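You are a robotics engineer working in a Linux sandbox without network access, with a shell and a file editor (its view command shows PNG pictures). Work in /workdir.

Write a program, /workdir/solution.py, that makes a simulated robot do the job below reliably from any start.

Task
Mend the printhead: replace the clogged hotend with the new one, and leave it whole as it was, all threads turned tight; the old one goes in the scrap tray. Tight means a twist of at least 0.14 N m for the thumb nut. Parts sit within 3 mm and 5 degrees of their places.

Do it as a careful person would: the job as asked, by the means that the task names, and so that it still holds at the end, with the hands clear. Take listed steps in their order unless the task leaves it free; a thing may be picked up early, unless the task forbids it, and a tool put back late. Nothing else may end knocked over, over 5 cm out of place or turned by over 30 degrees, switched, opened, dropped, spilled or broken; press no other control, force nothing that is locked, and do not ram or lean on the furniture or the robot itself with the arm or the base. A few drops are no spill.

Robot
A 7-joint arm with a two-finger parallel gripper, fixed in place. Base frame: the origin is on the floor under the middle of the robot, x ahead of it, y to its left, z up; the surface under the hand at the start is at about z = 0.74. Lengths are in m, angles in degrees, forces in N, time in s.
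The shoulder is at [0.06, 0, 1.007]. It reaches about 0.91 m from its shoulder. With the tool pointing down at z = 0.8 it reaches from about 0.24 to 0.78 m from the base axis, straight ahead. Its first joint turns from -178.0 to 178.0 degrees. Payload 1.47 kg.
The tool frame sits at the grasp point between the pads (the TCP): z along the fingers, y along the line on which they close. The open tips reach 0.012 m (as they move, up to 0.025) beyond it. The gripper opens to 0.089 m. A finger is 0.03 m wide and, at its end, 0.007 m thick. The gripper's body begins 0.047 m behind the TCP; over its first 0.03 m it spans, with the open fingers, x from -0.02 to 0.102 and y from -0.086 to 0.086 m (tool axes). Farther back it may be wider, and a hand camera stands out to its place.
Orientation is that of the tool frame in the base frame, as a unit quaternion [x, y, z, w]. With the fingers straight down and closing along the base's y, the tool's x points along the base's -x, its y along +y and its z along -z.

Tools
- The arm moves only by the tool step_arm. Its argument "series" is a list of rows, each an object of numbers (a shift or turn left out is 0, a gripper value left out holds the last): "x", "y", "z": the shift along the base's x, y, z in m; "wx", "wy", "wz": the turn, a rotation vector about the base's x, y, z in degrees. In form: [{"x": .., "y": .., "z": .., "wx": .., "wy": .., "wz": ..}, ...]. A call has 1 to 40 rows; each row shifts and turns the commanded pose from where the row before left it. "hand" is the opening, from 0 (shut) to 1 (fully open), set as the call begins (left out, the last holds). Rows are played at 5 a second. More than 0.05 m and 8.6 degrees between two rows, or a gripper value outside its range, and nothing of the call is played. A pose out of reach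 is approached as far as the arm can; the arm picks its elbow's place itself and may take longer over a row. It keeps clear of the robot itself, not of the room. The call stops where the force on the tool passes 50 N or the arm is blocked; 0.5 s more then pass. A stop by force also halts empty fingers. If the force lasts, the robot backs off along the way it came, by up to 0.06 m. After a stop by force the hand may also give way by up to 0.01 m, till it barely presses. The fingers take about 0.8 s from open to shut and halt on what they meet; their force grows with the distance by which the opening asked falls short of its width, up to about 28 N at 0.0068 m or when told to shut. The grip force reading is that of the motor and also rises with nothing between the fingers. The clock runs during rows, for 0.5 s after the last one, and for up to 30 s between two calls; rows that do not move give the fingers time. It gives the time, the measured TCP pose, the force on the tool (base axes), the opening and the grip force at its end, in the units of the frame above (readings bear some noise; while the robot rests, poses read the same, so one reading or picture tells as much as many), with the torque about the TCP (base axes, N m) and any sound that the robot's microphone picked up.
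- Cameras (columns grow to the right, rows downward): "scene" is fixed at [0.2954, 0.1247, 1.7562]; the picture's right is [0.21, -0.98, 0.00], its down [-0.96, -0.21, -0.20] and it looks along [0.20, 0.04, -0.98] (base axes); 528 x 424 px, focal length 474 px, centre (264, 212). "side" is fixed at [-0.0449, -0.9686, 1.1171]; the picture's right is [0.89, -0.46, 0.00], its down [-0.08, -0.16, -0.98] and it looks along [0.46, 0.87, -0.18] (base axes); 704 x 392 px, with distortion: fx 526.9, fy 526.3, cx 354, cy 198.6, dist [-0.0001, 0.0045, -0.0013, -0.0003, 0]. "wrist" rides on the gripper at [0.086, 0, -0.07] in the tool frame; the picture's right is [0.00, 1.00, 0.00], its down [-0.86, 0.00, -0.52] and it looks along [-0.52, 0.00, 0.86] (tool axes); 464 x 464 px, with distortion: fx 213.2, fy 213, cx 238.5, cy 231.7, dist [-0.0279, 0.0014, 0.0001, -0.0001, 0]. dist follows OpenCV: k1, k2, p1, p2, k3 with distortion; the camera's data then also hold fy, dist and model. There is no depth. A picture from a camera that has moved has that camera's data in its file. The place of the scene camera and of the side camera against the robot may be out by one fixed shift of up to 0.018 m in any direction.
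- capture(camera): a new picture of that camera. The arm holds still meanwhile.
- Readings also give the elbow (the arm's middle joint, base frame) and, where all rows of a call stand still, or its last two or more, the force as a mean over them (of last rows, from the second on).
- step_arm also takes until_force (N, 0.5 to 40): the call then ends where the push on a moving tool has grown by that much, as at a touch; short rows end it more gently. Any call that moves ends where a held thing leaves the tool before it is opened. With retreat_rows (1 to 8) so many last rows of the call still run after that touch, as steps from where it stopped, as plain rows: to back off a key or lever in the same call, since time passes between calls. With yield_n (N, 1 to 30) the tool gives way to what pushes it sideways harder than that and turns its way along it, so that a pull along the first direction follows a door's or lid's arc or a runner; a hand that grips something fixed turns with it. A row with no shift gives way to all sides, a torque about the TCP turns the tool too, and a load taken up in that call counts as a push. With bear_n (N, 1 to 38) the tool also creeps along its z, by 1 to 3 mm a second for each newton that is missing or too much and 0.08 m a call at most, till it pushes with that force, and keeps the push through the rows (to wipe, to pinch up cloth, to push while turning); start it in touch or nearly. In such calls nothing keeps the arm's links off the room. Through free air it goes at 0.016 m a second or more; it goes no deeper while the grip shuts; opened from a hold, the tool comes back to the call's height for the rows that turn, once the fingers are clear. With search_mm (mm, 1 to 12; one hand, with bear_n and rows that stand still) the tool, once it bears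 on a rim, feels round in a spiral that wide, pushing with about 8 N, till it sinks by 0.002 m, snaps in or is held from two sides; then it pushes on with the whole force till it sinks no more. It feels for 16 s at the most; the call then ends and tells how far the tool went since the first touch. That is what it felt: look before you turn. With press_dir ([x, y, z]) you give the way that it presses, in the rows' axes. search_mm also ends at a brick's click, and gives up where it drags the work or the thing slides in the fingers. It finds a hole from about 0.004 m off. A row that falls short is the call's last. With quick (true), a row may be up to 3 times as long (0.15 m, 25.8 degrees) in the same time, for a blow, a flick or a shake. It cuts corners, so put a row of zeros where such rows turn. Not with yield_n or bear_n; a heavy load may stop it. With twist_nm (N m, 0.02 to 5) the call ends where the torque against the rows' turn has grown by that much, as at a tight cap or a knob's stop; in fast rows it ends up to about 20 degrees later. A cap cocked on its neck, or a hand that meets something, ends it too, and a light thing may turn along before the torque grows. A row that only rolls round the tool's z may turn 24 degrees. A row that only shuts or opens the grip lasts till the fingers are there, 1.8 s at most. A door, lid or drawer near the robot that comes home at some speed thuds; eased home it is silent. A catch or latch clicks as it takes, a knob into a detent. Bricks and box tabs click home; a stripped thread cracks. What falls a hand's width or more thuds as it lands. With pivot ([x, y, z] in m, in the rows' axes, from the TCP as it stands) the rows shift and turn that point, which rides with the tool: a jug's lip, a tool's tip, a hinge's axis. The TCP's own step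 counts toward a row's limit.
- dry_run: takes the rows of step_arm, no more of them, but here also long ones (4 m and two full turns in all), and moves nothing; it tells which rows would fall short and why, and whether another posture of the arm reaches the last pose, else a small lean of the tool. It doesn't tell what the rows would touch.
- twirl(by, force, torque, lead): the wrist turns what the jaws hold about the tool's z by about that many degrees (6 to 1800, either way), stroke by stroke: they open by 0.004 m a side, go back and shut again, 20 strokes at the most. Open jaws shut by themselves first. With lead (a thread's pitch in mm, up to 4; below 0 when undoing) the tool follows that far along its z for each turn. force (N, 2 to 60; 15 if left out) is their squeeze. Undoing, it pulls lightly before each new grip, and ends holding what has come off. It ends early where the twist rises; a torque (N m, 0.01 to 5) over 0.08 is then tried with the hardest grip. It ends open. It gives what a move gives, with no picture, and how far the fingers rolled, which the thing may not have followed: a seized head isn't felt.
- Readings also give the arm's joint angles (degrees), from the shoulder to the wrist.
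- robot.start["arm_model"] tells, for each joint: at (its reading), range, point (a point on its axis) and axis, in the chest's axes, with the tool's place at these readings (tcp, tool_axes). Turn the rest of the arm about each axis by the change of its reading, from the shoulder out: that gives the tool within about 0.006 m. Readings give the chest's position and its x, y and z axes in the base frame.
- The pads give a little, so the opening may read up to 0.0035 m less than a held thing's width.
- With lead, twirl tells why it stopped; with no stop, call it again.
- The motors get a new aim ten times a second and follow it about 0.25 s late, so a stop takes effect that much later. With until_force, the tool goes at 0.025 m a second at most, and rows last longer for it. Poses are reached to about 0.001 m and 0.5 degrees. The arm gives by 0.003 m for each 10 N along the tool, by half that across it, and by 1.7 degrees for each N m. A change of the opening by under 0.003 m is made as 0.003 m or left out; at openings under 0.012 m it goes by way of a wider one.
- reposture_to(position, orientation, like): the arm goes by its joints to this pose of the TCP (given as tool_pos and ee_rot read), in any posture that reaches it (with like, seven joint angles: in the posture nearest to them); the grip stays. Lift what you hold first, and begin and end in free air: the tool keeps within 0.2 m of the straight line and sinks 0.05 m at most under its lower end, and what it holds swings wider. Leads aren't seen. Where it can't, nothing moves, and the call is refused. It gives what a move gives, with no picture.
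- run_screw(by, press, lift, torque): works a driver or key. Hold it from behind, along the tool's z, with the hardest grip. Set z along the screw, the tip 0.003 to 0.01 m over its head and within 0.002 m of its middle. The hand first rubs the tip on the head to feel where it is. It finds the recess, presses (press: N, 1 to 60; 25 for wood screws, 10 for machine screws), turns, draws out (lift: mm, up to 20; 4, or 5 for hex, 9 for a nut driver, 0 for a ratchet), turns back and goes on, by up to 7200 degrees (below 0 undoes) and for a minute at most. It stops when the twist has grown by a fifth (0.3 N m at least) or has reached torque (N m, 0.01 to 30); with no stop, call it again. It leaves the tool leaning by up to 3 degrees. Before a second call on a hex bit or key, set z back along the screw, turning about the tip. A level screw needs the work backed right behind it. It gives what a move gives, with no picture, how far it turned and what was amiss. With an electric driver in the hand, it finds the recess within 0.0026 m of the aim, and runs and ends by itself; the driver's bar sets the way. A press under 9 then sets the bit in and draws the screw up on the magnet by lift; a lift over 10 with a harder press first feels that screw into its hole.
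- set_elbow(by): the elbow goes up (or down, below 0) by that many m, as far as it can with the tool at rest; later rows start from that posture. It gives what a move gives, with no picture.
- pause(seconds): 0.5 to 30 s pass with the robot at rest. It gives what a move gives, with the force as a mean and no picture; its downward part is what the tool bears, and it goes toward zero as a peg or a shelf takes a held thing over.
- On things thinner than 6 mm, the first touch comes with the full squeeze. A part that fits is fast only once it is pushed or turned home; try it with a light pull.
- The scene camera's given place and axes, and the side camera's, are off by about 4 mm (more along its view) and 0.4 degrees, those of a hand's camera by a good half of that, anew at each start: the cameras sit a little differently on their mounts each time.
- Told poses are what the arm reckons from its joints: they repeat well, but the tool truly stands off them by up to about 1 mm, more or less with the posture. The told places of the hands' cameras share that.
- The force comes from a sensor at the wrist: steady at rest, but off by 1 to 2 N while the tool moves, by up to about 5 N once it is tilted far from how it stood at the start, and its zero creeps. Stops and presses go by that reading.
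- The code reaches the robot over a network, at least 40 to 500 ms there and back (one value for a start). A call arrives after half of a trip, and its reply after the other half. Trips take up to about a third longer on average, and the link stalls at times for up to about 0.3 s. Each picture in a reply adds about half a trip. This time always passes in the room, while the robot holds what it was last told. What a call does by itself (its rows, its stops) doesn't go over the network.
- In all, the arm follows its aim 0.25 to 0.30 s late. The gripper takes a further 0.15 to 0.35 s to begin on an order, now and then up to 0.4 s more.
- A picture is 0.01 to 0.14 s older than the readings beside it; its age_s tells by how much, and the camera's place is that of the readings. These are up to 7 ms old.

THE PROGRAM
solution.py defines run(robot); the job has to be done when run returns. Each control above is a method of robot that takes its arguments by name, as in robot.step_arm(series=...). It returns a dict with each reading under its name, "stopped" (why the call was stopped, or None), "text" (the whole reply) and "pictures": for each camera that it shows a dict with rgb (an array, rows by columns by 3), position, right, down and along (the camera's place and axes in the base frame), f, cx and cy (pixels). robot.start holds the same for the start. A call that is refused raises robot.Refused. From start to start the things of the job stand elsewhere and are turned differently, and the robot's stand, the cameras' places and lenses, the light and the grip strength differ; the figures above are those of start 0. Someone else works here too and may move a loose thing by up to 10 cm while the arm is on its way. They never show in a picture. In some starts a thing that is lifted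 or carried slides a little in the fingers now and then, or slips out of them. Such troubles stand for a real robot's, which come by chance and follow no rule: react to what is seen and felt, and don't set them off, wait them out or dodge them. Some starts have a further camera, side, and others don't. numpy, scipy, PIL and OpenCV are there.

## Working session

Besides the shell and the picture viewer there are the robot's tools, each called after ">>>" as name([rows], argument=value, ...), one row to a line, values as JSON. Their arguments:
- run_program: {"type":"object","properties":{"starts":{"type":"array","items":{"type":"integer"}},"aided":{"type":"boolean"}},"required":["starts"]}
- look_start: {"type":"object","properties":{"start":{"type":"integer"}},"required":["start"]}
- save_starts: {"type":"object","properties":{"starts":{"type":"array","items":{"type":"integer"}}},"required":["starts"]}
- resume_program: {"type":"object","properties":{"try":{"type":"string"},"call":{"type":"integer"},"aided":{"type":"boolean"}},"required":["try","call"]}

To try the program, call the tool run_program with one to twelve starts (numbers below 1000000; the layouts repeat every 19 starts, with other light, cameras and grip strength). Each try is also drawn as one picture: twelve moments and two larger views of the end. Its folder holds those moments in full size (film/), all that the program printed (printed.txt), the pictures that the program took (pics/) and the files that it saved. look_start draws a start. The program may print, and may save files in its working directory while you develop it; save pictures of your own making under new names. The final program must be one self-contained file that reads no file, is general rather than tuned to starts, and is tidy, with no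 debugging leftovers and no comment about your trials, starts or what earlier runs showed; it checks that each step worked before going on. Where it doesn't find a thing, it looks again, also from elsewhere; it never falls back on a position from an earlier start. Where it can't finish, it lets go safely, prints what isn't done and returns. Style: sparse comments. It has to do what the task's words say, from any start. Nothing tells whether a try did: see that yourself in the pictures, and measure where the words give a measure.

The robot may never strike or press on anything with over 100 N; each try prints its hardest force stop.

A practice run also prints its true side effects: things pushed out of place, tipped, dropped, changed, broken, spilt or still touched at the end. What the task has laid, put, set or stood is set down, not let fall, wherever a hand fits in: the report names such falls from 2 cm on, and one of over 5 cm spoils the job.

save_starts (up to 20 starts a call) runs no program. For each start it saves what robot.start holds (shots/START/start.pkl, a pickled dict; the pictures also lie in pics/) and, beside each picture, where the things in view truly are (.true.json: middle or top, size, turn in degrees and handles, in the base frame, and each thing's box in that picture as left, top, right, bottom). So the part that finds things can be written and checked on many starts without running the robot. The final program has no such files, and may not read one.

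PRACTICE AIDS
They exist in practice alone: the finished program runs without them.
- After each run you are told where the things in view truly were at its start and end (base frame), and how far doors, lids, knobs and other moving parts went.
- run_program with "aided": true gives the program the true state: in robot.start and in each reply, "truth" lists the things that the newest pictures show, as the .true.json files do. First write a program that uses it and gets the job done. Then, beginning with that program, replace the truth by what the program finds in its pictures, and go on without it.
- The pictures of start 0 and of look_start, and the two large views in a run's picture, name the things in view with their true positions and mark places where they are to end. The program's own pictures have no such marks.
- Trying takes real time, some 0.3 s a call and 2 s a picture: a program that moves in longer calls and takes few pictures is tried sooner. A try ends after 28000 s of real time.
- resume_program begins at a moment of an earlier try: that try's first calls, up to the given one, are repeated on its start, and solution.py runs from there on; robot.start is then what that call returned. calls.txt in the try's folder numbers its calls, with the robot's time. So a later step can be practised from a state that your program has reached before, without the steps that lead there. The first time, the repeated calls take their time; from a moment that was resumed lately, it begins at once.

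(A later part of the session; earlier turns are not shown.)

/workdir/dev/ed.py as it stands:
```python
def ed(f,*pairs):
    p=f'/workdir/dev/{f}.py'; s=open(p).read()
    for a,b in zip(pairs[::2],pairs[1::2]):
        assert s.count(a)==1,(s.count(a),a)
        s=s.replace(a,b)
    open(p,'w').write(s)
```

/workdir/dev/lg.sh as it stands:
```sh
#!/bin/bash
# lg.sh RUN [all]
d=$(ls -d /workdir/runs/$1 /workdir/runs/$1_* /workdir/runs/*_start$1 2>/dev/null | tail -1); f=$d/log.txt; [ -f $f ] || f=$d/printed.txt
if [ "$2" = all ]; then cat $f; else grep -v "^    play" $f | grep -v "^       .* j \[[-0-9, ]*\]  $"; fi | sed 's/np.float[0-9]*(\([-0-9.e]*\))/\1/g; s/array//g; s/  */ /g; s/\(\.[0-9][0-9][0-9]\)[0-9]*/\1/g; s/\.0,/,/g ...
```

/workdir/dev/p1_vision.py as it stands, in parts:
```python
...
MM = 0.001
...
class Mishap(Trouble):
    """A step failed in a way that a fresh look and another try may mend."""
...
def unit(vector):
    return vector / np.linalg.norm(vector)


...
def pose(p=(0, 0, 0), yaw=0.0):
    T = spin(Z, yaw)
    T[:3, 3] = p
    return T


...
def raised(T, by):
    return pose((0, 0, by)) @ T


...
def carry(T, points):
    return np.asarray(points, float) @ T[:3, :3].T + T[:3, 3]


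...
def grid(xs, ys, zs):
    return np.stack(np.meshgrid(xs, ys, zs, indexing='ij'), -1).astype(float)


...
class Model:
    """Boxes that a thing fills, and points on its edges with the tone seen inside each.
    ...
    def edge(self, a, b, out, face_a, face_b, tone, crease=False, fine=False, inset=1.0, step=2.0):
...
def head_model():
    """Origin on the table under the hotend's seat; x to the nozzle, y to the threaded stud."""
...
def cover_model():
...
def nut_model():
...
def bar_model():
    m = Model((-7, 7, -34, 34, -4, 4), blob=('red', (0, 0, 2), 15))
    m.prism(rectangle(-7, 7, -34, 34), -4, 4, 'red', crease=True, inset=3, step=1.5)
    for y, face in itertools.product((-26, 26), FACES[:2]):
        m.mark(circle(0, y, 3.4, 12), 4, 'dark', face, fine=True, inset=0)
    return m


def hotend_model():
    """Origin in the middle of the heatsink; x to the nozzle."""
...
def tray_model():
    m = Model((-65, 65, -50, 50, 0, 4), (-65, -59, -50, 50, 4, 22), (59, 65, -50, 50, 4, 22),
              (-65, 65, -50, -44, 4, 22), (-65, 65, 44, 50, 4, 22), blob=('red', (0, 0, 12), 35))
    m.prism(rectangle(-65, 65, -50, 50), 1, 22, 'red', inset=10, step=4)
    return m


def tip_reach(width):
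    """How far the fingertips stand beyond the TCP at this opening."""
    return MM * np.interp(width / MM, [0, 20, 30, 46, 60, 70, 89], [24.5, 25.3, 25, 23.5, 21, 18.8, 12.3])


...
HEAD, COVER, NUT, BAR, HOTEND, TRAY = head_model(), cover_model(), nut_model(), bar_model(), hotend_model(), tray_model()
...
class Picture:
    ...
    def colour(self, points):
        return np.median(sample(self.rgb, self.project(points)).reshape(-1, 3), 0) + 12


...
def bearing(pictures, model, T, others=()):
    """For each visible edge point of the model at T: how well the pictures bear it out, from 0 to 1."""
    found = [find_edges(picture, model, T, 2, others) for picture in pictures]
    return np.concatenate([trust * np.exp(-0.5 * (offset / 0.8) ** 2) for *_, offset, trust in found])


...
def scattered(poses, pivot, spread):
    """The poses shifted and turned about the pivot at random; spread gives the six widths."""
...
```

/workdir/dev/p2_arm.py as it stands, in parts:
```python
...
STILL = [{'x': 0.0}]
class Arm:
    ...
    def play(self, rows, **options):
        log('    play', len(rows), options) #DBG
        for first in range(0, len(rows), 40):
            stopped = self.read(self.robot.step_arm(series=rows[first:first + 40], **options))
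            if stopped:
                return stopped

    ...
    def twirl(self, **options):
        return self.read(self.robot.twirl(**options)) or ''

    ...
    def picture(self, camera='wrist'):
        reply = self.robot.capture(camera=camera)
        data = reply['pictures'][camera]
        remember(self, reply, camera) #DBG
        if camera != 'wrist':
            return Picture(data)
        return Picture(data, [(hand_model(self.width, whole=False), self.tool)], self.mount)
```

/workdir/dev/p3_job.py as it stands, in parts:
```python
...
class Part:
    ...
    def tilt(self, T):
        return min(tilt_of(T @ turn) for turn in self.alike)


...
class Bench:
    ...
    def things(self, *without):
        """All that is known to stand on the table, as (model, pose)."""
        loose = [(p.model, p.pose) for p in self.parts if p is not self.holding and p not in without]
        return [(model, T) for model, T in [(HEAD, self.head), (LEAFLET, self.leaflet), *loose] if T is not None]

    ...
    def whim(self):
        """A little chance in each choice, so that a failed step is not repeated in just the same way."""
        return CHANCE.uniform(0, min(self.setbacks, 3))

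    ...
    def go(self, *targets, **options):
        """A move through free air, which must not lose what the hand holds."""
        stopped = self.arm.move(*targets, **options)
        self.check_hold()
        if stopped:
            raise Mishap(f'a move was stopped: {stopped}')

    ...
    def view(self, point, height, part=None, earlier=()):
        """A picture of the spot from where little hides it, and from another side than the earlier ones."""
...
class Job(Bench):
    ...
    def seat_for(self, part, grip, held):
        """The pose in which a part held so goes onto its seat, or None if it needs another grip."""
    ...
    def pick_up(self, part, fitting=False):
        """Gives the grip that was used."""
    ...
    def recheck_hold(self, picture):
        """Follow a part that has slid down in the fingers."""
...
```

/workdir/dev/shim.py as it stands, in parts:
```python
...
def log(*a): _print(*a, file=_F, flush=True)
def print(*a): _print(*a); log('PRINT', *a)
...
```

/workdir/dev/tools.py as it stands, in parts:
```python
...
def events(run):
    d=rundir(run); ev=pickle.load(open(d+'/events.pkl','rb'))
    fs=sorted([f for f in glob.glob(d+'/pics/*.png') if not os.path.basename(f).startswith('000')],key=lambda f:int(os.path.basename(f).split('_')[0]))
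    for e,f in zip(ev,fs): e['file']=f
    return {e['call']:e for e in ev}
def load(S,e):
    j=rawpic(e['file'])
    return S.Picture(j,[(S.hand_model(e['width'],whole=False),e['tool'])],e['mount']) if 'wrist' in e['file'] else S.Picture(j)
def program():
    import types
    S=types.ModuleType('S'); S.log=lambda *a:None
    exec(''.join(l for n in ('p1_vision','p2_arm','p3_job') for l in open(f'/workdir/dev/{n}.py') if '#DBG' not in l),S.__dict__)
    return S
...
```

View /workdir/pics/v.png

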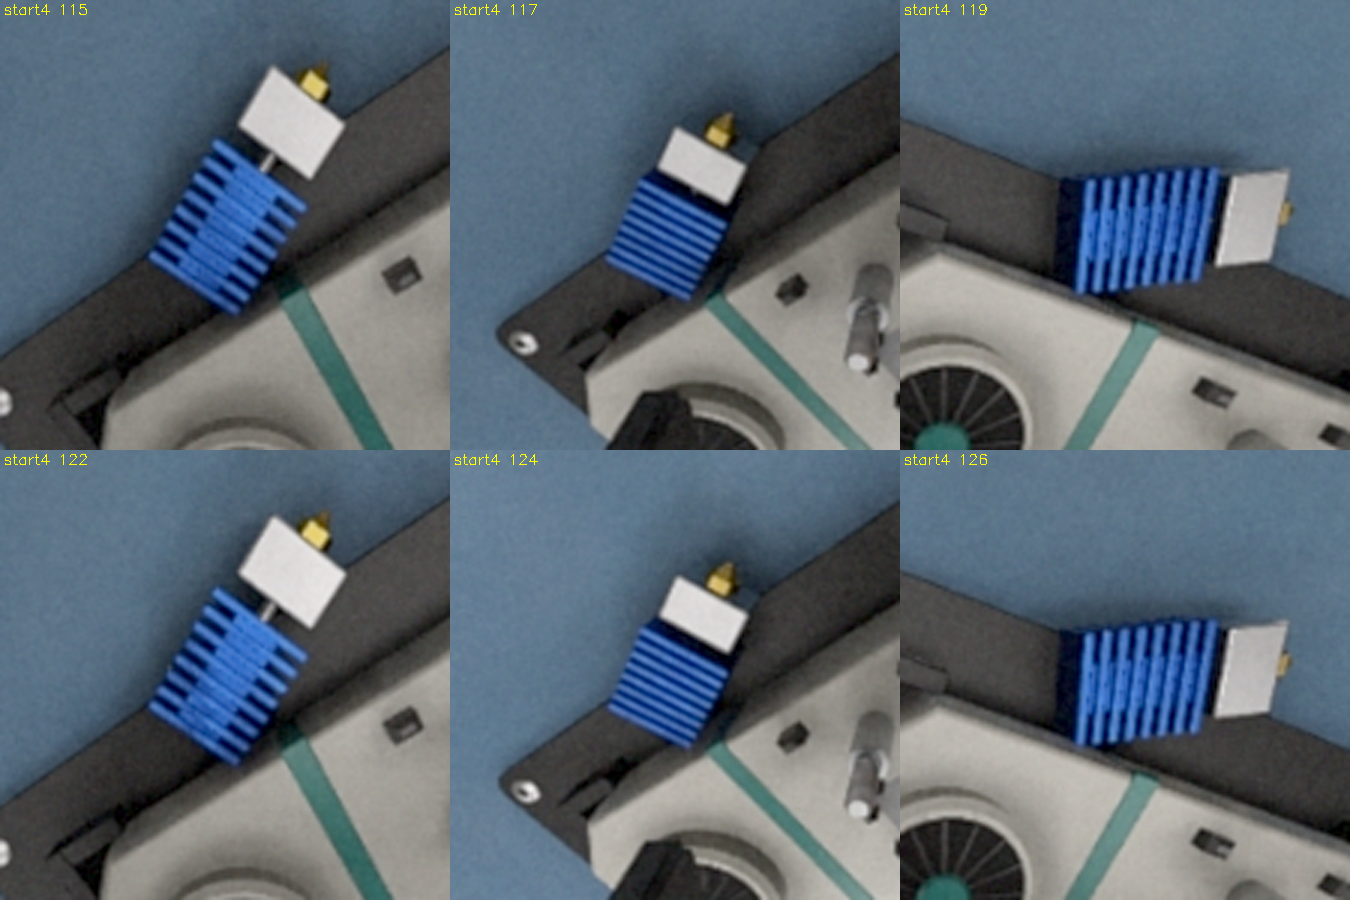

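```bash
cd /workdir; grep -h "twirl" runs/023*/calls.txt | cut -c1-260 | head -12; grep -rhoE "it turns too hard[^;]*" runs/*/log.txt runs/*/printed.txt | sort | uniq -c | sort -rn | head -20; cd dev; ./lg.sh 023_start11 all | awk '/STEP put_on \[.thumb/{f=1} f' | grep -A8 "height" | head -40 | cut -c1-200
```

```text
61 190.9 s twirl
62 266.6 s twirl
63 297.9 s twirl
195 578.8 s twirl
196 638.3 s twirl
197 692.2 s twirl
198 705.6 s twirl
59 207.1 s twirl
60 281.9 s twirl
61 313.2 s twirl
196 626.6 s twirl
197 687.6 s twirl
      1 it turns too hard, or the strokes slip, at about 0.32 N m 
      1 it turns too hard, or the strokes slip, at about 0.29 N m 
      1 it turns too hard, or the strokes slip, at about 0.28 N m 
      1 it turns too hard, or the strokes slip, at about 0.19 N m 
 height 5.78 [0.14 0.23]
 height 5.78 [0.14 0.23]
 626.6 [616.1 76.3 824.9] yaw 30.3 lean 0.3 F [-0.22, 0, 0.18] w 0.030 j [24, 28, -18, 105, 12, 49, 150] 
 687.6 [616.1 76.3 822.2] yaw -0.3 lean 0.6 F [-0.01, 0.03, 0.18] w 0.030 j [34, 30, -29, 105, 20, 49, 175] 
 722.1 [616.2 76.4 821.4] yaw -174.8 lean 0.3 F [-0.2, -0.16, 0.29] w 0.030 j [5, 27, 3, 106, -2, 47, 4] the twist at the wrist rose to the torque asked for 
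 741.3 [616.3 77.1 821.1] yaw 63.8 lean 0.4 F [-0.06, 0.18, 0.29] w 0.029 j [24, 28, -18, 105, 12, 48, 116] 
 play 5 {}
 743.1 [616.1 77.3 861.1] yaw 63.8 lean 0.4 F [-0.2, -0.1, 0.2] w 0.029 j [25, 25, -19, 104, 10, 53, 117] 
@wrist201 check nut False 0.6
STEP put_on ['thumb nut']
--
 height 5.72 [-0.43 0.43]
 height 5.72 [-0.43 0.43]
 1112.9 [615.8 76.5 825.1] yaw 39.8 lean 0.5 F [-0.21, 0.03, 0.44] w 0.029 j [21, 27, -14, 106, 9, 48, 142] 
 1172.7 [616.2 76.9 823.2] yaw -0.2 lean 0.8 F [-0.08, 0.05, -0.03] w 0.029 j [35, 31, -30, 105, 19, 50, 176] 
 1206.8 [616.7 76.9 822.9] yaw -161.9 lean 0.3 F [-0.2, 0.08, 0.41] w 0.029 j [4, 27, 5, 105, -4, 47, -8] the twist at the wrist rose to the torque asked for 
 1225.7 [616.3 77. 822.8] yaw 77.8 lean 0.4 F [-0.18, -0.17, 0.39] w 0.029 j [22, 28, -16, 105, 10, 48, 104] 
 play 5 {}
 1227.6 [615.9 76.5 862.7] yaw 77.7 lean 0.4 F [-0.1, -0.1, 0.3] w 0.029 j [23, 24, -17, 104, 8, 53, 105] 
@wrist264 check nut False 0.8
STEP put_on ['thumb nut']
--
 height 6.48 [-0.34 0.16]
 height 6.48 [-0.34 0.16]
 1540.2 [615.8 76.1 826.9] yaw 0.5 lean 0.9 F [-0.08, 0.02, 0.02] w 0.029 j [33, 30, -29, 104, 20, 51, 174] 
 1599.8 [615.9 76.2 825.3] yaw -0.3 lean 0.6 F [-0.29, -0.01, -0.06] w 0.029 j [34, 30, -30, 105, 20, 50, 175] 
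 1633.4 [616.2 76.3 825.3] yaw -165.1 lean 0.6 F [-0.03, 0.19, -0.05] w 0.029 j [4, 27, 4, 105, -2, 48, -6] the twist at the wrist rose to the torque asked for 
 1649.9 [616.3 76.1 825.1] yaw 132.5 lean 0.7 F [-0.05, 0.05, 0.03] w 0.029 j [13, 27, -6, 105, 5, 48, 52] the twist at the wrist rose to the torque asked for 
 play 5 {}
 1651.8 [615.8 75.9 864.6] yaw 132.5 lean 0.7 F [-0.2, -0.1, -0.3] w 0.029 j [14, 23, -7, 104, 4, 53, 52] 
@wrist297 check nut True 0.88
 sits (0, [0.1, -0.1, 0.1])
--
 height 2.37 [0.19 0.01]
 height 2.37 [0.19 0.01]
 play 8 {'bear_n': 24}
 1708.4 [588.6 76.2 811. ] yaw -179.7 lean 0.4 F [-8.91, 0.1, 18.95] w 0.046 j [10, 24, -2, 113, 1, 43, 7] ['heard: snap']
 play 2 {}
 1709.7 [588.6 76.2 811. ] yaw -179.7 lean 0.4 F [-5.7, 0.6, 12.8] w 0.046 j [10, 24, -1, 113, 1, 43, 7] 
 play 3 {'hand': 0.674}
```

```bash
cd /workdir; grep -rl "at about 0.19" runs/*/log.txt runs/*/printed.txt; grep -rh -B6 -A3 "at about 0.19" runs/*/log.txt runs/*/printed.txt | cut -c1-220; grep -rl "at about 0.28" runs/*/log.txt runs/*/printed.txt;  grep -rh -B4 -A2 "at about 0.28" runs/*/log.txt runs/*/printed.txt | cut -c1-220; grep -n "twirl" dev/old/*.py | cut -c1-200
```

```text
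runs/019_start951/log.txt
    play 10 {'until_force': 3}
       512.5 [615.2  25.9 826.3] yaw 179.9 lean 0.5 F [ 0.6 -0.1 -0.2] w 0.0195 j7 1.6 stopped in row 5: the force on the tool changed by as much as was asked; the commanded pose now lies on the row's line, as far along 
  height 5.25 [-0.21 -0.12]
  height 5.25 [-0.21 -0.12]
       575.4 [615.5  26.  823.8] yaw -10.0 lean 0.4 F [ 0.37 -0.23  0.  ] w 0.0297 j7 175.0  
       636.5 [615.8  25.5 821.6] yaw -10.3 lean 0.6 F [ 0.21 -0.2   0.04] w 0.0297 j7 175.0  
       661.5 [615.6  25.4 821.3] yaw 29.5 lean 0.8 F [ 0.49 -0.34  0.16] w 0.03 j7 139.3 it turns too hard, or the strokes slip, at about 0.19 N m 
       681.7 [615.9  25.8 821.1] yaw -4.9 lean 0.3 F [ 0.45 -0.18 -0.04] w 0.0307 j7 171.2 the twist at the wrist rose to the torque asked for 
  height 0.05 [ 0.49 -0.22]
    play 5 {}
runs/023_start6/log.txt
       2093.2 [616.5 175.7 822.8] yaw -160.5 lean 0.2 F [-0.3, 0.3, 1.1] w 0.0336 j [11, 31, 7, 99, -5, 50, 1]  
    play 3 {'hand': 0.0}
       2095.0 [616.3 176.2 822.9] yaw -160.5 lean 0.3 F [-0.53, 0.89, 1.17] w 0.02 j [11, 31, 7, 99, -5, 50, 1]  
       2168.5 [616.4 176.2 824.8] yaw 19.8 lean 0.7 F [-0.51, 0.02, 1.01] w 0.03 j [-15, 37, 40, 99, -28, 54, -164]  
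       2215.3 [616.4 176.9 825.2] yaw -137.4 lean 0.3 F [-0.44, 0.07, 1.0] w 0.0308 j [9, 31, 10, 99, -7, 50, -20] it turns too hard, or the strokes slip, at about 0.28 N m 
       2282.9 [616.4 176.5 826.3] yaw -135.6 lean 0.4 F [-0.37, -0.11, 1.03] w 0.0308 j [8, 31, 11, 99, -8, 50, -22]  
       2352.7 [616.6 176.1 828.4] yaw 141.5 lean 0.5 F [-0.29, -0.11, 1.0] w 0.0304 j [21, 30, -4, 100, 2, 50, 55] it turns too hard, or the strokes slip, at about 0.32 N m 
dev/old/p3_job.py:341:            stopped = arm.read(self.robot.twirl(by=-1800, force=30, lead=-1.0))
dev/old/p3_job.py:485:                stopped = arm.read(self.robot.twirl(by=1800, force=20, lead=1.0, torque=0.24))
dev/old/p3_job.py:488:            arm.read(self.robot.twirl(by=120, force=30, lead=1.0, torque=0.27))
```

```bash
cd /workdir/dev; ./lg.sh 023_start6 all | awk '/STEP put_on \[.thumb/{f=1} /STEP put_on \[.cover/{f=0} f' | grep -vE "^ (play|way)" | awk '/j \[/{t=$1; if (t-p>8 || /twist|hard|come off/) print; p=t; next} {print}' | cut -c1-170
```

```text
STEP put_on ['thumb nut']
 locate thumb nut
 577.0 [588.7 175. 853.2] yaw -179.8 lean 0.3 F [0.02, -0.09, -0.01] w 0.088 j [35, 25, -19, 105, 10, 52, 11] 
@wrist220 play 6 {}
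@wrist222 play 10 {}
@wrist224 way 1.0 123 0.86 [528.4 38.8 746.9] 74 0
 LOC thumb nut [528.4 38.8 746.9] 74 0 TRUE (([0.6, 0.2, 0.1]), 79, 0)
 plan thumb nut 0.09 w 0.019 [ 0. 0. 20.8] twist 5 lean 0 (0.033, 0.0)
@wrist226 hover [-0.44 -0.1 0. ] 0.1 0.95
@wrist236 hold thumb nut [-0.56 0.78 0.24] 0.93
 TRUE hold [0.8 0.6 0.3] tilt 0 dyaw 4
@wrist238 hold thumb nut [-0.38 0.46 0.15] 0.91
 TRUE hold [ 0.4 -0.2 0.1] tilt 0 dyaw 3
 head [ 0.15 -0.22 -0. ] -0.04 0.9
 height 5.52 [-0.4 0.47]
 height 5.52 [-0.4 0.47]
 670.8 [616.2 176.3 824.9] yaw 14.9 lean 0.4 F [-0.1, -0.29, 0.3] w 0.029 j [44, 35, -31, 98, 22, 53, 169] 
 730.9 [616.2 176.2 821.8] yaw 14.5 lean 0.9 F [0.17, -0.15, -0.44] w 0.029 j [41, 34, -28, 99, 21, 51, 170] 
 764.1 [616. 175.8 820.1] yaw -145.7 lean 0.4 F [-0.13, -0.14, 0.09] w 0.030 j [10, 31, 9, 100, -6, 49, -13] the twist at the wrist rose to the torque asked for 
 773.2 [616.3 176.4 819.8] yaw 94.5 lean 0.6 F [-0.2, -0.28, 0.18] w 0.029 j [28, 32, -13, 100, 9, 49, 97] 
@wrist246 check nut False 0.86
STEP put_on ['thumb nut']
 locate thumb nut
@wrist249 play 17 {}
@wrist251 play 7 {}
@wrist253 way 1.0 -16 0.06 [629.7 183.2 750.1] 8 90
 LOC thumb nut [615.3 176.6 801.2] -100 0 TRUE (([ 0.7, -0.6, -0.2]), 47, 0)
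 plan thumb nut 0.04 w 0.019 [ 0. 0. 20.8] twist -2 lean 0 (0.033, 0.0)
 801.7 [615. 176.6 872.2] yaw -160.1 lean 0.2 F [0.26, -0.52, 0.26] w 0.088 j [12, 27, 7, 97, -4, 56, 0] 
@wrist255 hover [ 0.38 -1.05 -0. ] 0.06 0.81
 884.8 [616.8 176. 825.8] yaw 20.4 lean 0.5 F [-0.22, -0.38, 0.33] w 0.030 j [-15, 38, 40, 98, -28, 54, -165] 
 958.7 [616. 175.8 829.1] yaw 20.1 lean 0.3 F [-0.45, -0.35, 0.34] w 0.029 j [-15, 37, 40, 98, -28, 55, -165] 
 1004.3 [616.2 176.9 835.7] yaw 20.0 lean 0.3 F [-0.3, -0.4, 0.2] w 0.019 j [-15, 37, 39, 97, -28, 56, -165] it has come off its thread and is still held 
@wrist269 hold thumb nut [0.01 0.52 3.2 ] 0.92
 TRUE hold [ 0.7 -0.3 1.7] tilt 0 dyaw 104
@wrist271 hold thumb nut [-0.55 0.46 -2. ] 0.86
 TRUE hold [-0.5 -0.3 -1.6] tilt 1 dyaw 104
 head [ 0.07 -0.11 -0. ] -0.0 0.92
 height 6.29 [0.33 0.56]
 height 6.29 [0.33 0.56]
 1081.8 [616.3 176.4 826.2] yaw 15.2 lean 0.8 F [-0.49, -0.27, 0.29] w 0.029 j [40, 33, -26, 100, 18, 51, 171] 
 1141.7 [615.9 176.3 824.5] yaw 15.1 lean 1.3 F [-0.49, -0.03, 0.35] w 0.029 j [41, 33, -27, 100, 18, 50, 171] 
 1174.9 [616.1 176.2 823.1] yaw -150.2 lean 0.7 F [-0.44, -0.29, 0.47] w 0.029 j [10, 31, 9, 100, -6, 49, -9] the twist at the wrist rose to the torque asked for 
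 1184.0 [616.4 176.6 822.9] yaw 89.8 lean 0.6 F [-0.7, -0.22, 0.43] w 0.029 j [29, 31, -13, 100, 9, 50, 102] 
@wrist283 check nut False 0.89
STEP put_on ['thumb nut']
 locate thumb nut
@wrist286 play 17 {}
@wrist288 play 7 {}
@wrist290 way 1.0 -13 0.1 [629.6 186.1 750.1] 14 90
 LOC thumb nut [615.2 176.5 801.1] -110 0 TRUE (([ 0.8, -0.5, -0.1]), -43, 0)
 plan thumb nut 0.12 w 0.019 [ 0. 0. 20.8] twist 7 lean 0 (0.033, 0.0)
 1211.4 [615.2 176.3 872.4] yaw -169.3 lean 0.0 F [-0.17, -0.64, 0.74] w 0.088 j [12, 27, 6, 97, -4, 56, 9] 
@wrist292 hover [ 0.6 -0.87 -0. ] 0.1 0.75
 1286.5 [617.1 176.2 824.6] yaw 21.2 lean 0.6 F [-0.25, -0.44, 0.68] w 0.030 j [-16, 38, 40, 98, -29, 54, -166] 
 1360.8 [616.2 175.7 826.6] yaw 21.4 lean 0.6 F [-0.16, -0.29, 0.5] w 0.029 j [-16, 38, 40, 98, -28, 55, -166] 
 1405.0 [616.5 175.8 833. ] yaw 21.3 lean 0.5 F [-0.3, -0.3, 0.2] w 0.019 j [-16, 37, 40, 98, -28, 56, -167] it has come off its thread and is still held 
@wrist306 hold thumb nut [-0.03 0.1 0.85] 0.93
 TRUE hold [ 0.7 -0.3 -0.4] tilt 1 dyaw 45
@wrist308 hold thumb nut [-0.33 0.42 -0.79] 0.92
 TRUE hold [ 0.4 0.3 -0.6] tilt 1 dyaw 45
 head [ 0.03 -0.15 -0. ] 0.0 0.95
 height 5.07 [0.18 0.46]
 height 5.07 [0.18 0.46]
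 1483.0 [616. 176.1 823.7] yaw 15.1 lean 1.0 F [-0.33, 0.04, 0.6] w 0.030 j [39, 34, -26, 98, 19, 53, 170] 
 1542.9 [616.4 176.1 820.2] yaw 14.6 lean 0.9 F [-0.49, 0.17, 0.79] w 0.029 j [40, 34, -27, 98, 20, 52, 170] 
 1575.7 [616.9 176.2 819.5] yaw -149.3 lean 0.7 F [-0.43, 0.1, 0.69] w 0.029 j [9, 32, 9, 99, -5, 50, -10] the twist at the wrist rose to the torque asked for 
 1594.2 [617.1 175.2 819.5] yaw 118.9 lean 1.1 F [-0.49, -0.18, 0.64] w 0.029 j [24, 32, -8, 99, 6, 50, 74] 
@wrist320 check nut False 0.84
STEP put_on ['thumb nut']
 locate thumb nut
@wrist323 play 9 {}
@wrist325 play 7 {}
@wrist327 way 1.0 0 0.12 [622.9 177.8 750.1] 169 90
 LOC thumb nut [615.2 176.5 801. ] -48 4 TRUE (([ 0.8, -0.5, 0. ]), -135, 0)
 plan thumb nut 0.75 w 0.019 [ 0.1 0. 20.8] twist 5 lean 0 (0.033, 0.0)
 1620.6 [616.1 172. 871.1] yaw -167.8 lean 3.4 F [-0.29, -0.13, 0.96] w 0.088 j [11, 27, 6, 98, 1, 56, 4] 
@wrist329 hover [ 0.04 -0.59 -0. ] 0.01 0.64
 1692.7 [617.1 175.1 823.2] yaw 22.6 lean 3.3 F [-0.67, 0.21, 0.98] w 0.030 j [-18, 39, 42, 98, -27, 54, -169] 
 1756.6 [616.5 175. 824.2] yaw 23.1 lean 3.1 F [-0.59, 0.1, 0.84] w 0.030 j [-18, 39, 42, 98, -27, 55, -170] 
 1818.8 [616.9 175.4 825.5] yaw 24.1 lean 2.5 F [-0.58, 0.21, 0.94] w 0.029 j [-17, 39, 42, 97, -27, 56, -170] 
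 1836.4 [617. 175.8 830.7] yaw 23.8 lean 2.3 F [-0.7, 0.3, 0.8] w 0.019 j [-17, 38, 42, 97, -27, 56, -170] it has come off its thread and is still held 
@wrist344 hold thumb nut [ 0.1 0.38 -0.62] 0.83
 TRUE hold [ 0.5 0.5 -2.2] tilt 4 dyaw -134
@wrist346 release 7.6 [531.2 40. 767.8] twist 0 lean -2 tilt 0
@wrist349 hold thumb nut [0.29 0.15 2.43] 0.31
 TRUE hold [-0.4 0.2 -3.3] tilt 5 dyaw -135
STEP put_on ['thumb nut']
 locate thumb nut
@wrist354 play 6 {}
@wrist356 play 10 {}
@wrist358 way 1.0 111 0.83 [527.4 39.5 747.1] -96 0
 LOC thumb nut [527.4 39.5 747.1] -96 0 TRUE (([ 0.6, 0.5, -0.1]), 170, 0)
 plan thumb nut 0.07 w 0.019 [ 0. 0. 20.8] twist -4 lean 0 (0.033, 0.0)
@wrist360 hover [ 0.07 -0.13 0. ] 0.09 0.95
@wrist370 hold thumb nut [-0.25 0.58 -0.42] 0.89
 TRUE hold [ 1.3 0.2 -0. ] tilt 2 dyaw -93
@wrist372 hold thumb nut [-0.27 0.2 -0.31] 0.91
 TRUE hold [ 1. -0.4 0.3] tilt 2 dyaw -93
 head [-0.39 0.11 -0. ] -0.01 0.94
 height 5.09 [-0.43 0.31]
 height 5.09 [-0.43 0.31]
 1955.5 [617. 176.1 822.7] yaw 15.1 lean 1.0 F [-0.39, 0.17, 0.96] w 0.029 j [37, 33, -23, 99, 17, 51, 171] 
 2015.0 [615.9 176. 819.7] yaw 14.2 lean 0.7 F [-0.48, -0.1, 1.02] w 0.029 j [40, 34, -26, 100, 19, 51, 171] 
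 2048.8 [616.8 176.3 819.7] yaw -158.2 lean 0.6 F [-0.35, 0.23, 0.91] w 0.029 j [11, 31, 8, 100, -5, 49, -1] the twist at the wrist rose to the torque asked for 
 2058.8 [617.3 176.1 819.6] yaw 81.7 lean 0.5 F [-1.32, -0.21, 1.15] w 0.029 j [30, 32, -14, 100, 10, 49, 109] 
@wrist384 check nut False 0.82
STEP put_on ['thumb nut']
 locate thumb nut
@wrist387 play 17 {}
@wrist389 play 7 {}
@wrist391 way 1.0 -17 0.04 [629.7 188.2 750. ] -179 90
 LOC thumb nut [615.4 176.6 801.4] 4 0 TRUE (([ 0.6, -0.6, -0.4]), 103, 0)
 plan thumb nut 0.03 w 0.019 [ 0. -0. 20.8] twist -2 lean 0 (0.033, 0.0)
 2084.8 [615.4 176.8 872.1] yaw -160.5 lean 0.2 F [-0.15, -0.01, 1.08] w 0.088 j [11, 27, 8, 97, -4, 56, 1] 
@wrist393 hover [ 0.48 -0.82 -0. ] 0.03 0.75
 2168.5 [616.4 176.2 824.8] yaw 19.8 lean 0.7 F [-0.51, 0.02, 1.01] w 0.03 j [-15, 37, 40, 99, -28, 54, -164] 
 2215.3 [616.4 176.9 825.2] yaw -137.4 lean 0.3 F [-0.44, 0.07, 1.0] w 0.030 j [9, 31, 10, 99, -7, 50, -20] it turns too hard, or the strokes slip, at about 0.28 N m 
 2282.9 [616.4 176.5 826.3] yaw -135.6 lean 0.4 F [-0.37, -0.11, 1.03] w 0.030 j [8, 31, 11, 99, -8, 50, -22] 
 2352.7 [616.6 176.1 828.4] yaw 141.5 lean 0.5 F [-0.29, -0.11, 1.0] w 0.030 j [21, 30, -4, 100, 2, 50, 55] it turns too hard, or the strokes slip, at about 0.32 N m 
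PRINT Trying again: the thumb nut does not come off.
STEP put_on ['thumb nut']
 locate thumb nut
@wrist411 play 10 {}
@wrist413 play 7 {}
@wrist415 way 1.0 0 0.11 [622.5 178.1 750.1] -102 90
 LOC thumb nut [613.4 176.2 801. ] -135 52 TRUE (([ 2.6, -0.2, -0. ]), 121, 0)
 plan thumb nut 6.41 w 0.019 [-10.6 0. 20. ] twist 15 lean 0 (0.033, 0.0)
 2381.6 [623.7 178.9 870.5] yaw -176.7 lean 1.9 F [-0.2, -0.54, 1.02] w 0.088 j [15, 29, 4, 94, -4, 57, 17] 
@wrist417 hover [-0.43 0.77 0. ] 0.03 0.32
PRINT Trying again: the thumb nut is no longer where it was.
STEP put_on ['thumb nut']
 locate thumb nut
@wrist420 play 10 {}
@wrist422 play 8 {}
@wrist424 way 1.0 -3 0.13 [623.2 177.5 750.1] 75 90
 LOC thumb nut [615.2 176.1 800.7] -169 0 TRUE (([ 0.8, -0.1, 0.3]), 121, 0)
 plan thumb nut 0.47 w 0.019 [ 0. 0. 20.8] twist 22 lean 0 (0.033, 0.0)
 2405.4 [615.6 175.8 871.8] yaw 175.8 lean 0.1 F [0.01, -0.3, 0.94] w 0.088 j [14, 27, 5, 97, -2, 56, 23] 
@wrist426 hover [-0.07 -0.24 -0. ] 0.07 0.61
 2476.7 [616.4 176.4 823.5] yaw -33.8 lean 0.7 F [-0.24, -0.11, 0.91] w 0.030 j [-8, 35, 30, 98, -22, 53, -114] it turns too hard, or the strokes slip, at about 0.29 N m 
 2545.6 [616.5 176.3 826. ] yaw 26.0 lean 0.3 F [-0.34, -0.05, 0.9] w 0.029 j [-16, 38, 40, 98, -29, 55, -170] 
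 2619.9 [616.8 176.4 828.7] yaw 26.0 lean 0.9 F [-0.18, -0.09, 0.83] w 0.029 j [-16, 37, 40, 99, -29, 54, -170] 
 2692.1 [616.1 175.9 836.5] yaw 26.2 lean 0.9 F [-0.2, 0, 0.8] w 0.019 j [-17, 37, 41, 98, -28, 55, -172] it has come off its thread and is still held 
@wrist441 hold thumb nut [0.11 0.58 4.16] 0.94
 TRUE hold [ 0.5 -0. 3. ] tilt 1 dyaw -90
@wrist443 hold thumb nut [-0.44 0.33 -1.25] 0.9
 TRUE hold [-0.5 -0.1 -0.6] tilt 1 dyaw -91
 head [ 0.46 0.07 -0. ] -0.0 0.93
 height 5.0 [0.21 0.63]
 height 5.0 [0.21 0.63]
 2769.9 [616.1 176.3 827.3] yaw 14.5 lean 0.5 F [-0.37, -0.15, 0.78] w 0.029 j [40, 33, -26, 99, 18, 52, 171] 
 2839.8 [616.8 176.7 824. ] yaw 14.0 lean 0.3 F [-0.34, -0.16, 0.82] w 0.029 j [40, 34, -27, 99, 18, 52, 172] 
 2875.9 [616.2 176.5 824. ] yaw -179.7 lean 0.5 F [-0.22, -0.21, 0.92] w 0.029 j [15, 31, 3, 100, -2, 49, 19] the twist at the wrist rose to the torque asked for 
 2886.5 [616.1 176.5 823.8] yaw 60.7 lean 0.3 F [-0.21, 0.03, 0.87] w 0.029 j [33, 32, -18, 99, 12, 51, 129] 
@wrist455 check nut False 0.68
STEP put_on ['thumb nut']
 locate thumb nut
@wrist458 play 17 {}
@wrist460 play 7 {}
@wrist462 way 1.0 -14 0.1 [630.1 185.7 750.1] -78 90
 LOC thumb nut [615.5 176.4 801.1] -175 0 TRUE (([ 0.5, -0.4, -0.1]), 77, 0)
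 plan thumb nut 0.27 w 0.019 [ 0. -0. 20.8] twist -2 lean 0 (0.033, 0.0)
 2916.7 [615.8 176.9 871.6] yaw -160.1 lean 0.3 F [0.29, -0.24, 0.93] w 0.088 j [12, 27, 7, 96, -4, 57, 0] 
@wrist464 hover [ 0.24 -0.72 -0. ] 0.01 0.75
 3000.3 [616.2 176.1 824.4] yaw 20.6 lean 0.7 F [-0.21, 0, 0.77] w 0.030 j [-15, 37, 39, 99, -29, 54, -165] 
 3075.1 [616.2 175.9 827.4] yaw 20.0 lean 1.0 F [-0.12, -0.09, 0.97] w 0.029 j [-15, 37, 39, 99, -28, 53, -165] 
 3120.2 [616.3 175.8 834.5] yaw 20.2 lean 1.2 F [-0.3, -0.1, 1.0] w 0.019 j [-16, 36, 40, 99, -27, 54, -166] it has come off its thread and is still held 
@wrist478 hold thumb nut [0.18 0.34 3.76] 0.93
 TRUE hold [ 1.7 -0.1 2.2] tilt 2 dyaw -121
@wrist480 hold thumb nut [-0.33 0.4 -1.38] 0.93
 TRUE hold [ 0.6 -0.3 -0.9] tilt 1 dyaw -121
 head [-0.11 -0.14 -0. ] 0.01 0.94
 height 4.39 [0.06 0.53]
 height 4.39 [0.06 0.53]
 3198.4 [616.3 176. 826. ] yaw 14.8 lean 0.6 F [-0.3, 0.07, 0.79] w 0.029 j [40, 33, -26, 99, 19, 52, 171] 
 3268.6 [616.3 176.2 822.2] yaw 13.7 lean 1.1 F [-0.14, -0.08, 0.79] w 0.029 j [40, 33, -27, 100, 20, 50, 171] 
 3290.3 [616.5 176.4 822.5] yaw -143.5 lean 0.7 F [-0.07, -0.17, 0.94] w 0.029 j [9, 31, 10, 100, -7, 49, -15] the twist at the wrist rose to the torque asked for 
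 3302.4 [616.6 176.4 822.5] yaw -149.5 lean 0.8 F [-0.14, 0, 0.83] w 0.029 j [10, 31, 9, 100, -6, 49, -9] the twist at the wrist rose to the torque asked for 
@wrist492 check nut True 0.84
 sits (0, [0.1, -0.1, 0.0])
```

```bash
cd /workdir/dev; python3 - <<'E'
from ed import ed
ed('p1_vision',
"""    m.edge([23, -11.5, -0.5], [23, 11.5, -0.5], Z, X, X, 'dark', step=1)
    for s in (-1, 1):
        m.edge([23, 11.5 * s, -0.5], [23, 11.5 * s, -15], s * Y, X, X, 'dark', step=1)
    return m
""",
"""    return m


def notch_model():
    \"\"\"The gap for the nozzle in the cover's +x side.\"\"\"
    m = Model((-23, 23, -40, 40, -21.7, 21.7))
    m.edge([23, -11.5, -0.5], [23, 11.5, -0.5], Z, X, X, 'any', step=1)
    for s in (-1, 1):
        m.edge([23, 11.5 * s, -0.5], [23, 11.5 * s, -18], s * Y, X, X, 'any', step=1)
    return m
""",
"""HEAD, COVER, NUT, BAR, HOTEND, TRAY = head_model(), cover_model(), nut_model(), bar_model(), hotend_model(), tray_model()
""",
"""HEAD, COVER, NOTCH, NUT = head_model(), cover_model(), notch_model(), nut_model()
BAR, HOTEND, TRAY = bar_model(), hotend_model(), tray_model()
""",
"""    poses = scattered(np.repeat(starts, 4000 // len(starts), 0), anchor, np.append(spread[:3], 9 * free[3:]))
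""",
"""    astray = spread[:3] if level is None else free[:3] * max(depth, size * MM / 2.5)
    poses = scattered(np.repeat(starts, 4000 // len(starts), 0), anchor, np.append(astray, 9 * free[3:]))
""")
ed('p3_job',
"""LEANS = (0, -8, 8, -16, 16, -24, 24, -30, 30, 38, 45, 53, 60)
""",
"""LEANS = (0, -8, 8, -16, 16, -24, 24, -30, 30, 38, 45, 53, 60)
SKEWS = (0, -7, 7, -14, 14)
""",
"""    def view(self, point, height, part=None, earlier=()):
        \"\"\"A picture of the spot from where little hides it, and from another side than the earlier ones.\"\"\"
""",
"""    def view(self, point, height, part=None, earlier=(), facing=np.zeros(3)):
        \"\"\"A picture of the spot from where little hides it: from the side it faces, and not as the earlier ones.\"\"\"
""",
"""            cost = 8 * np.linalg.norm(eye - middle) - 5 * shown - 2.5 * fresh + abs(twist - arm.roll) / 300
            options.append((cost + 0.2 * self.whim(), tool))
""",
"""            cost = 8 * np.linalg.norm(eye - middle) - 5 * shown - 2.5 * fresh - 5 * min(0.6, unit(eye - middle) @ facing)
            options.append((cost + abs(twist - arm.roll) / 300 + 0.2 * self.whim(), tool))
""",
"""        raise Mishap(f'the {part.name} was not found')
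""",
"""        raise Mishap(f'the {part.name} was not found')

    def find_notch(self):
        \"\"\"Settle which way round the cover stands, from a look at both of its long sides.\"\"\"
        cover, others = self.cover, self.things(self.cover)
        sides = [cover.pose, cover.pose @ pose(yaw=180)]
        pictures = [self.view(carry(T, 0.023 * X), 0.09, cover, facing=T[:3, 0]) for T in sides]
        log('  notch', [(len(b), round(b.mean(), 2)) for T in sides for b in [bearing(pictures, NOTCH, T, others)]]) #DBG
        cover.pose = max(sides, key=lambda T: (bearing(pictures, NOTCH, T, others) - 0.2).sum())
""",
"""        grip = self.pick_up(part, fitting=part.tilt(part.pose) < 0.5)
        goal = self.seat_for(part, grip, self.held) if part.tilt(part.pose) < 0.5 else None
""",
"""        upright = part.tilt(part.pose) < 0.5
        if part is self.cover and upright:
            self.find_notch()
        grip = self.pick_up(part, fitting=upright)
        goal = self.seat_for(part, grip, self.held) if upright else None
""",
"""        tight = any('torque asked' in arm.twirl(by=1800, force=20, lead=1.0, torque=0.24) for _ in range(3))
        tight = tight and 'torque asked' in arm.twirl(by=120, force=30, lead=1.0, torque=0.27)
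""",
"""        tight = any(map(self.screw_down, (0.24, 0.24, 0.24, 0.24, 0.22, 0.2)))
""",
"""    def tighten(self):
""",
"""    def screw_down(self, torque):
        \"\"\"Tells whether the nut stood that torque, and stood it again with the fingertips well clear of the bar.\"\"\"
        arm = self.arm
        if 'torque asked' not in arm.twirl(by=1800, force=20, lead=1.0, torque=torque):
            return False
        height = (self.head @ self.nut.home)[2, 3] - 3.5 * MM + tip_reach(self.grip_width)
        self.go(raised(arm.tool, height - arm.tool[2, 3]), step=0.002, turn=False)
        return 'torque asked' in arm.twirl(by=90, force=20, lead=1.0, torque=torque - 0.02)

    def tighten(self):
""",
"""        for _ in range(4):
            if 'come off'""",
"""        for _ in range(6):
            if 'come off'""",
"""        for search in (3, 5, None):
            if self.height() > part.rest:
                self.recheck_hold(arm.picture())
            if self.height() <= part.rest:
                return
            if search:
                arm.play(STILL * 3, bear_n=6, search_mm=search)
        raise Mishap(f'the {part.name} does not go in')
""",
"""        for search in (3, 5):
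            if self.height() > part.rest:
                self.recheck_hold(arm.picture())
            if self.height() > part.rest:
                arm.play(STILL * 3, bear_n=6, search_mm=search)
        if self.height() > part.rest + MM:
            raise Mishap(f'the {part.name} does not go in')
""",
"BAR, (0, 0, 50), 16, 1.2, [", "BAR, (0, 0, 50), 16, 2.5, [",
"if borne > 0.5 and abs(slid) > 1.8 * MM:", "if borne > 0.5 and abs(slid) > 2 * MM:",
)
E
cat > t.py <<'E'
from tools import *
import glob
S=program(); MM=1e-3
for d in sorted(glob.glob('/workdir/runs/023*')):
    run=d.split('/')[-1]; ev=events(run); calls=sorted(ev); out={}
    for i,c in enumerate(calls):
        e=ev[c]
        if e.get('locate') and e['found'] is not None:
            m={'cover':S.COVER,'thumb nut':S.NUT,'clamp bar':S.BAR,'scrap tray':S.TRAY}.get(e['locate'],S.HOTEND)
            pics=[load(S,ev[k]) for k in calls[i-2:i+1]]
            pts=S.carry(e['found'],MM*(np.array(m.blob[1])+m.blob[2]/2*S.grid((-1,0,1),(-1,0,1),(-1,0,1))))
            r,g,b=np.median([np.log(p.colour(pts)/e['white']) for p in pics],0)
            out.setdefault(e['locate'],[]).append((round(float(r-g),2),round(float(b-g),2),round(float(g),2)))
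    print(run,{k:v[:3] for k,v in out.items()})
E
python3 t.py
```

```text
023_start0 {'new hotend': [(-0.68, 0.89, -1.13), (-0.8, 0.89, -0.78)], 'scrap tray': [(0.94, -0.01, -1.04)], 'clamp bar': [(1.2, -0.33, -1.16)], 'thumb nut': [(0.01, 0.06, -1.41)], 'cover': [(0.01, -0.01, -0.2)]}
023_start11 {'new hotend': [(-0.68, 0.84, -1.11), (-0.61, 0.85, -1.09)], 'scrap tray': [(0.97, -0.03, -1.15)], 'clamp bar': [(1.06, -0.29, -1.14)], 'thumb nut': [(0.0, 0.05, -1.25), (0.01, 0.03, -1.36), (0.01, 0.05, -1.18)], 'cover': [(0.02, 0.0, -0.33)]}
023_start17 {'new hotend': [(-0.71, 0.88, -1.09), (-0.71, 0.85, -1.18), (-0.69, 0.88, -0.84)], 'scrap tray': [(0.9, -0.02, -1.0), (0.98, -0.02, -1.06)], 'cover': [(0.02, -0.02, -0.98), (0.01, 0.01, -0.29)], 'clogged hotend': [(-0.72, 0.94, -1.1)], 'clamp bar': [(1.05, -0.3, -1.18)], 'thumb nut': [(-0.01, 0.04, -1.44), (-0.01, 0.06, -0.95), (0.01, 0.04, -1.29)]}
023_start18 {'new hotend': [(-0.81, 0.87, -1.04), (-0.74, 0.8, -0.76), (-0.71, 0.85, -1.23)], 'scrap tray': [(0.01, -0.0, -0.22), (0.27, -0.43, -0.6), (1.04, -0.03, -1.16)], 'clamp bar': [(0.99, -0.34, -1.09)], 'thumb nut': [(0.01, 0.06, -1.53)], 'cover': [(0.01, 0.01, -0.29)]}
023_start4 {'new hotend': [(-0.76, 0.77, -0.65), (-0.75, 0.8, -0.67), (-0.65, 0.83, -0.65)], 'scrap tray': [(0.79, 0.0, -0.75)], 'clamp bar': [(1.28, -0.19, -1.2)], 'thumb nut': [(0.02, 0.05, -1.41), (0.01, 0.04, -1.29)], 'cover': [(0.02, -0.01, -0.24)]}
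023_start6 {'new hotend': [(-0.64, 0.88, -1.14), (-0.77, 0.77, -0.67), (-0.65, 0.81, -1.1)], 'scrap tray': [(0.87, -0.0, -0.83)], 'clamp bar': [(1.31, -0.29, -1.33)], 'thumb nut': [(0.02, 0.05, -1.31), (0.02, 0.05, -1.36), (0.03, 0.06, -1.4)], 'cover': [(0.09, -0.06, -0.45)]}
```

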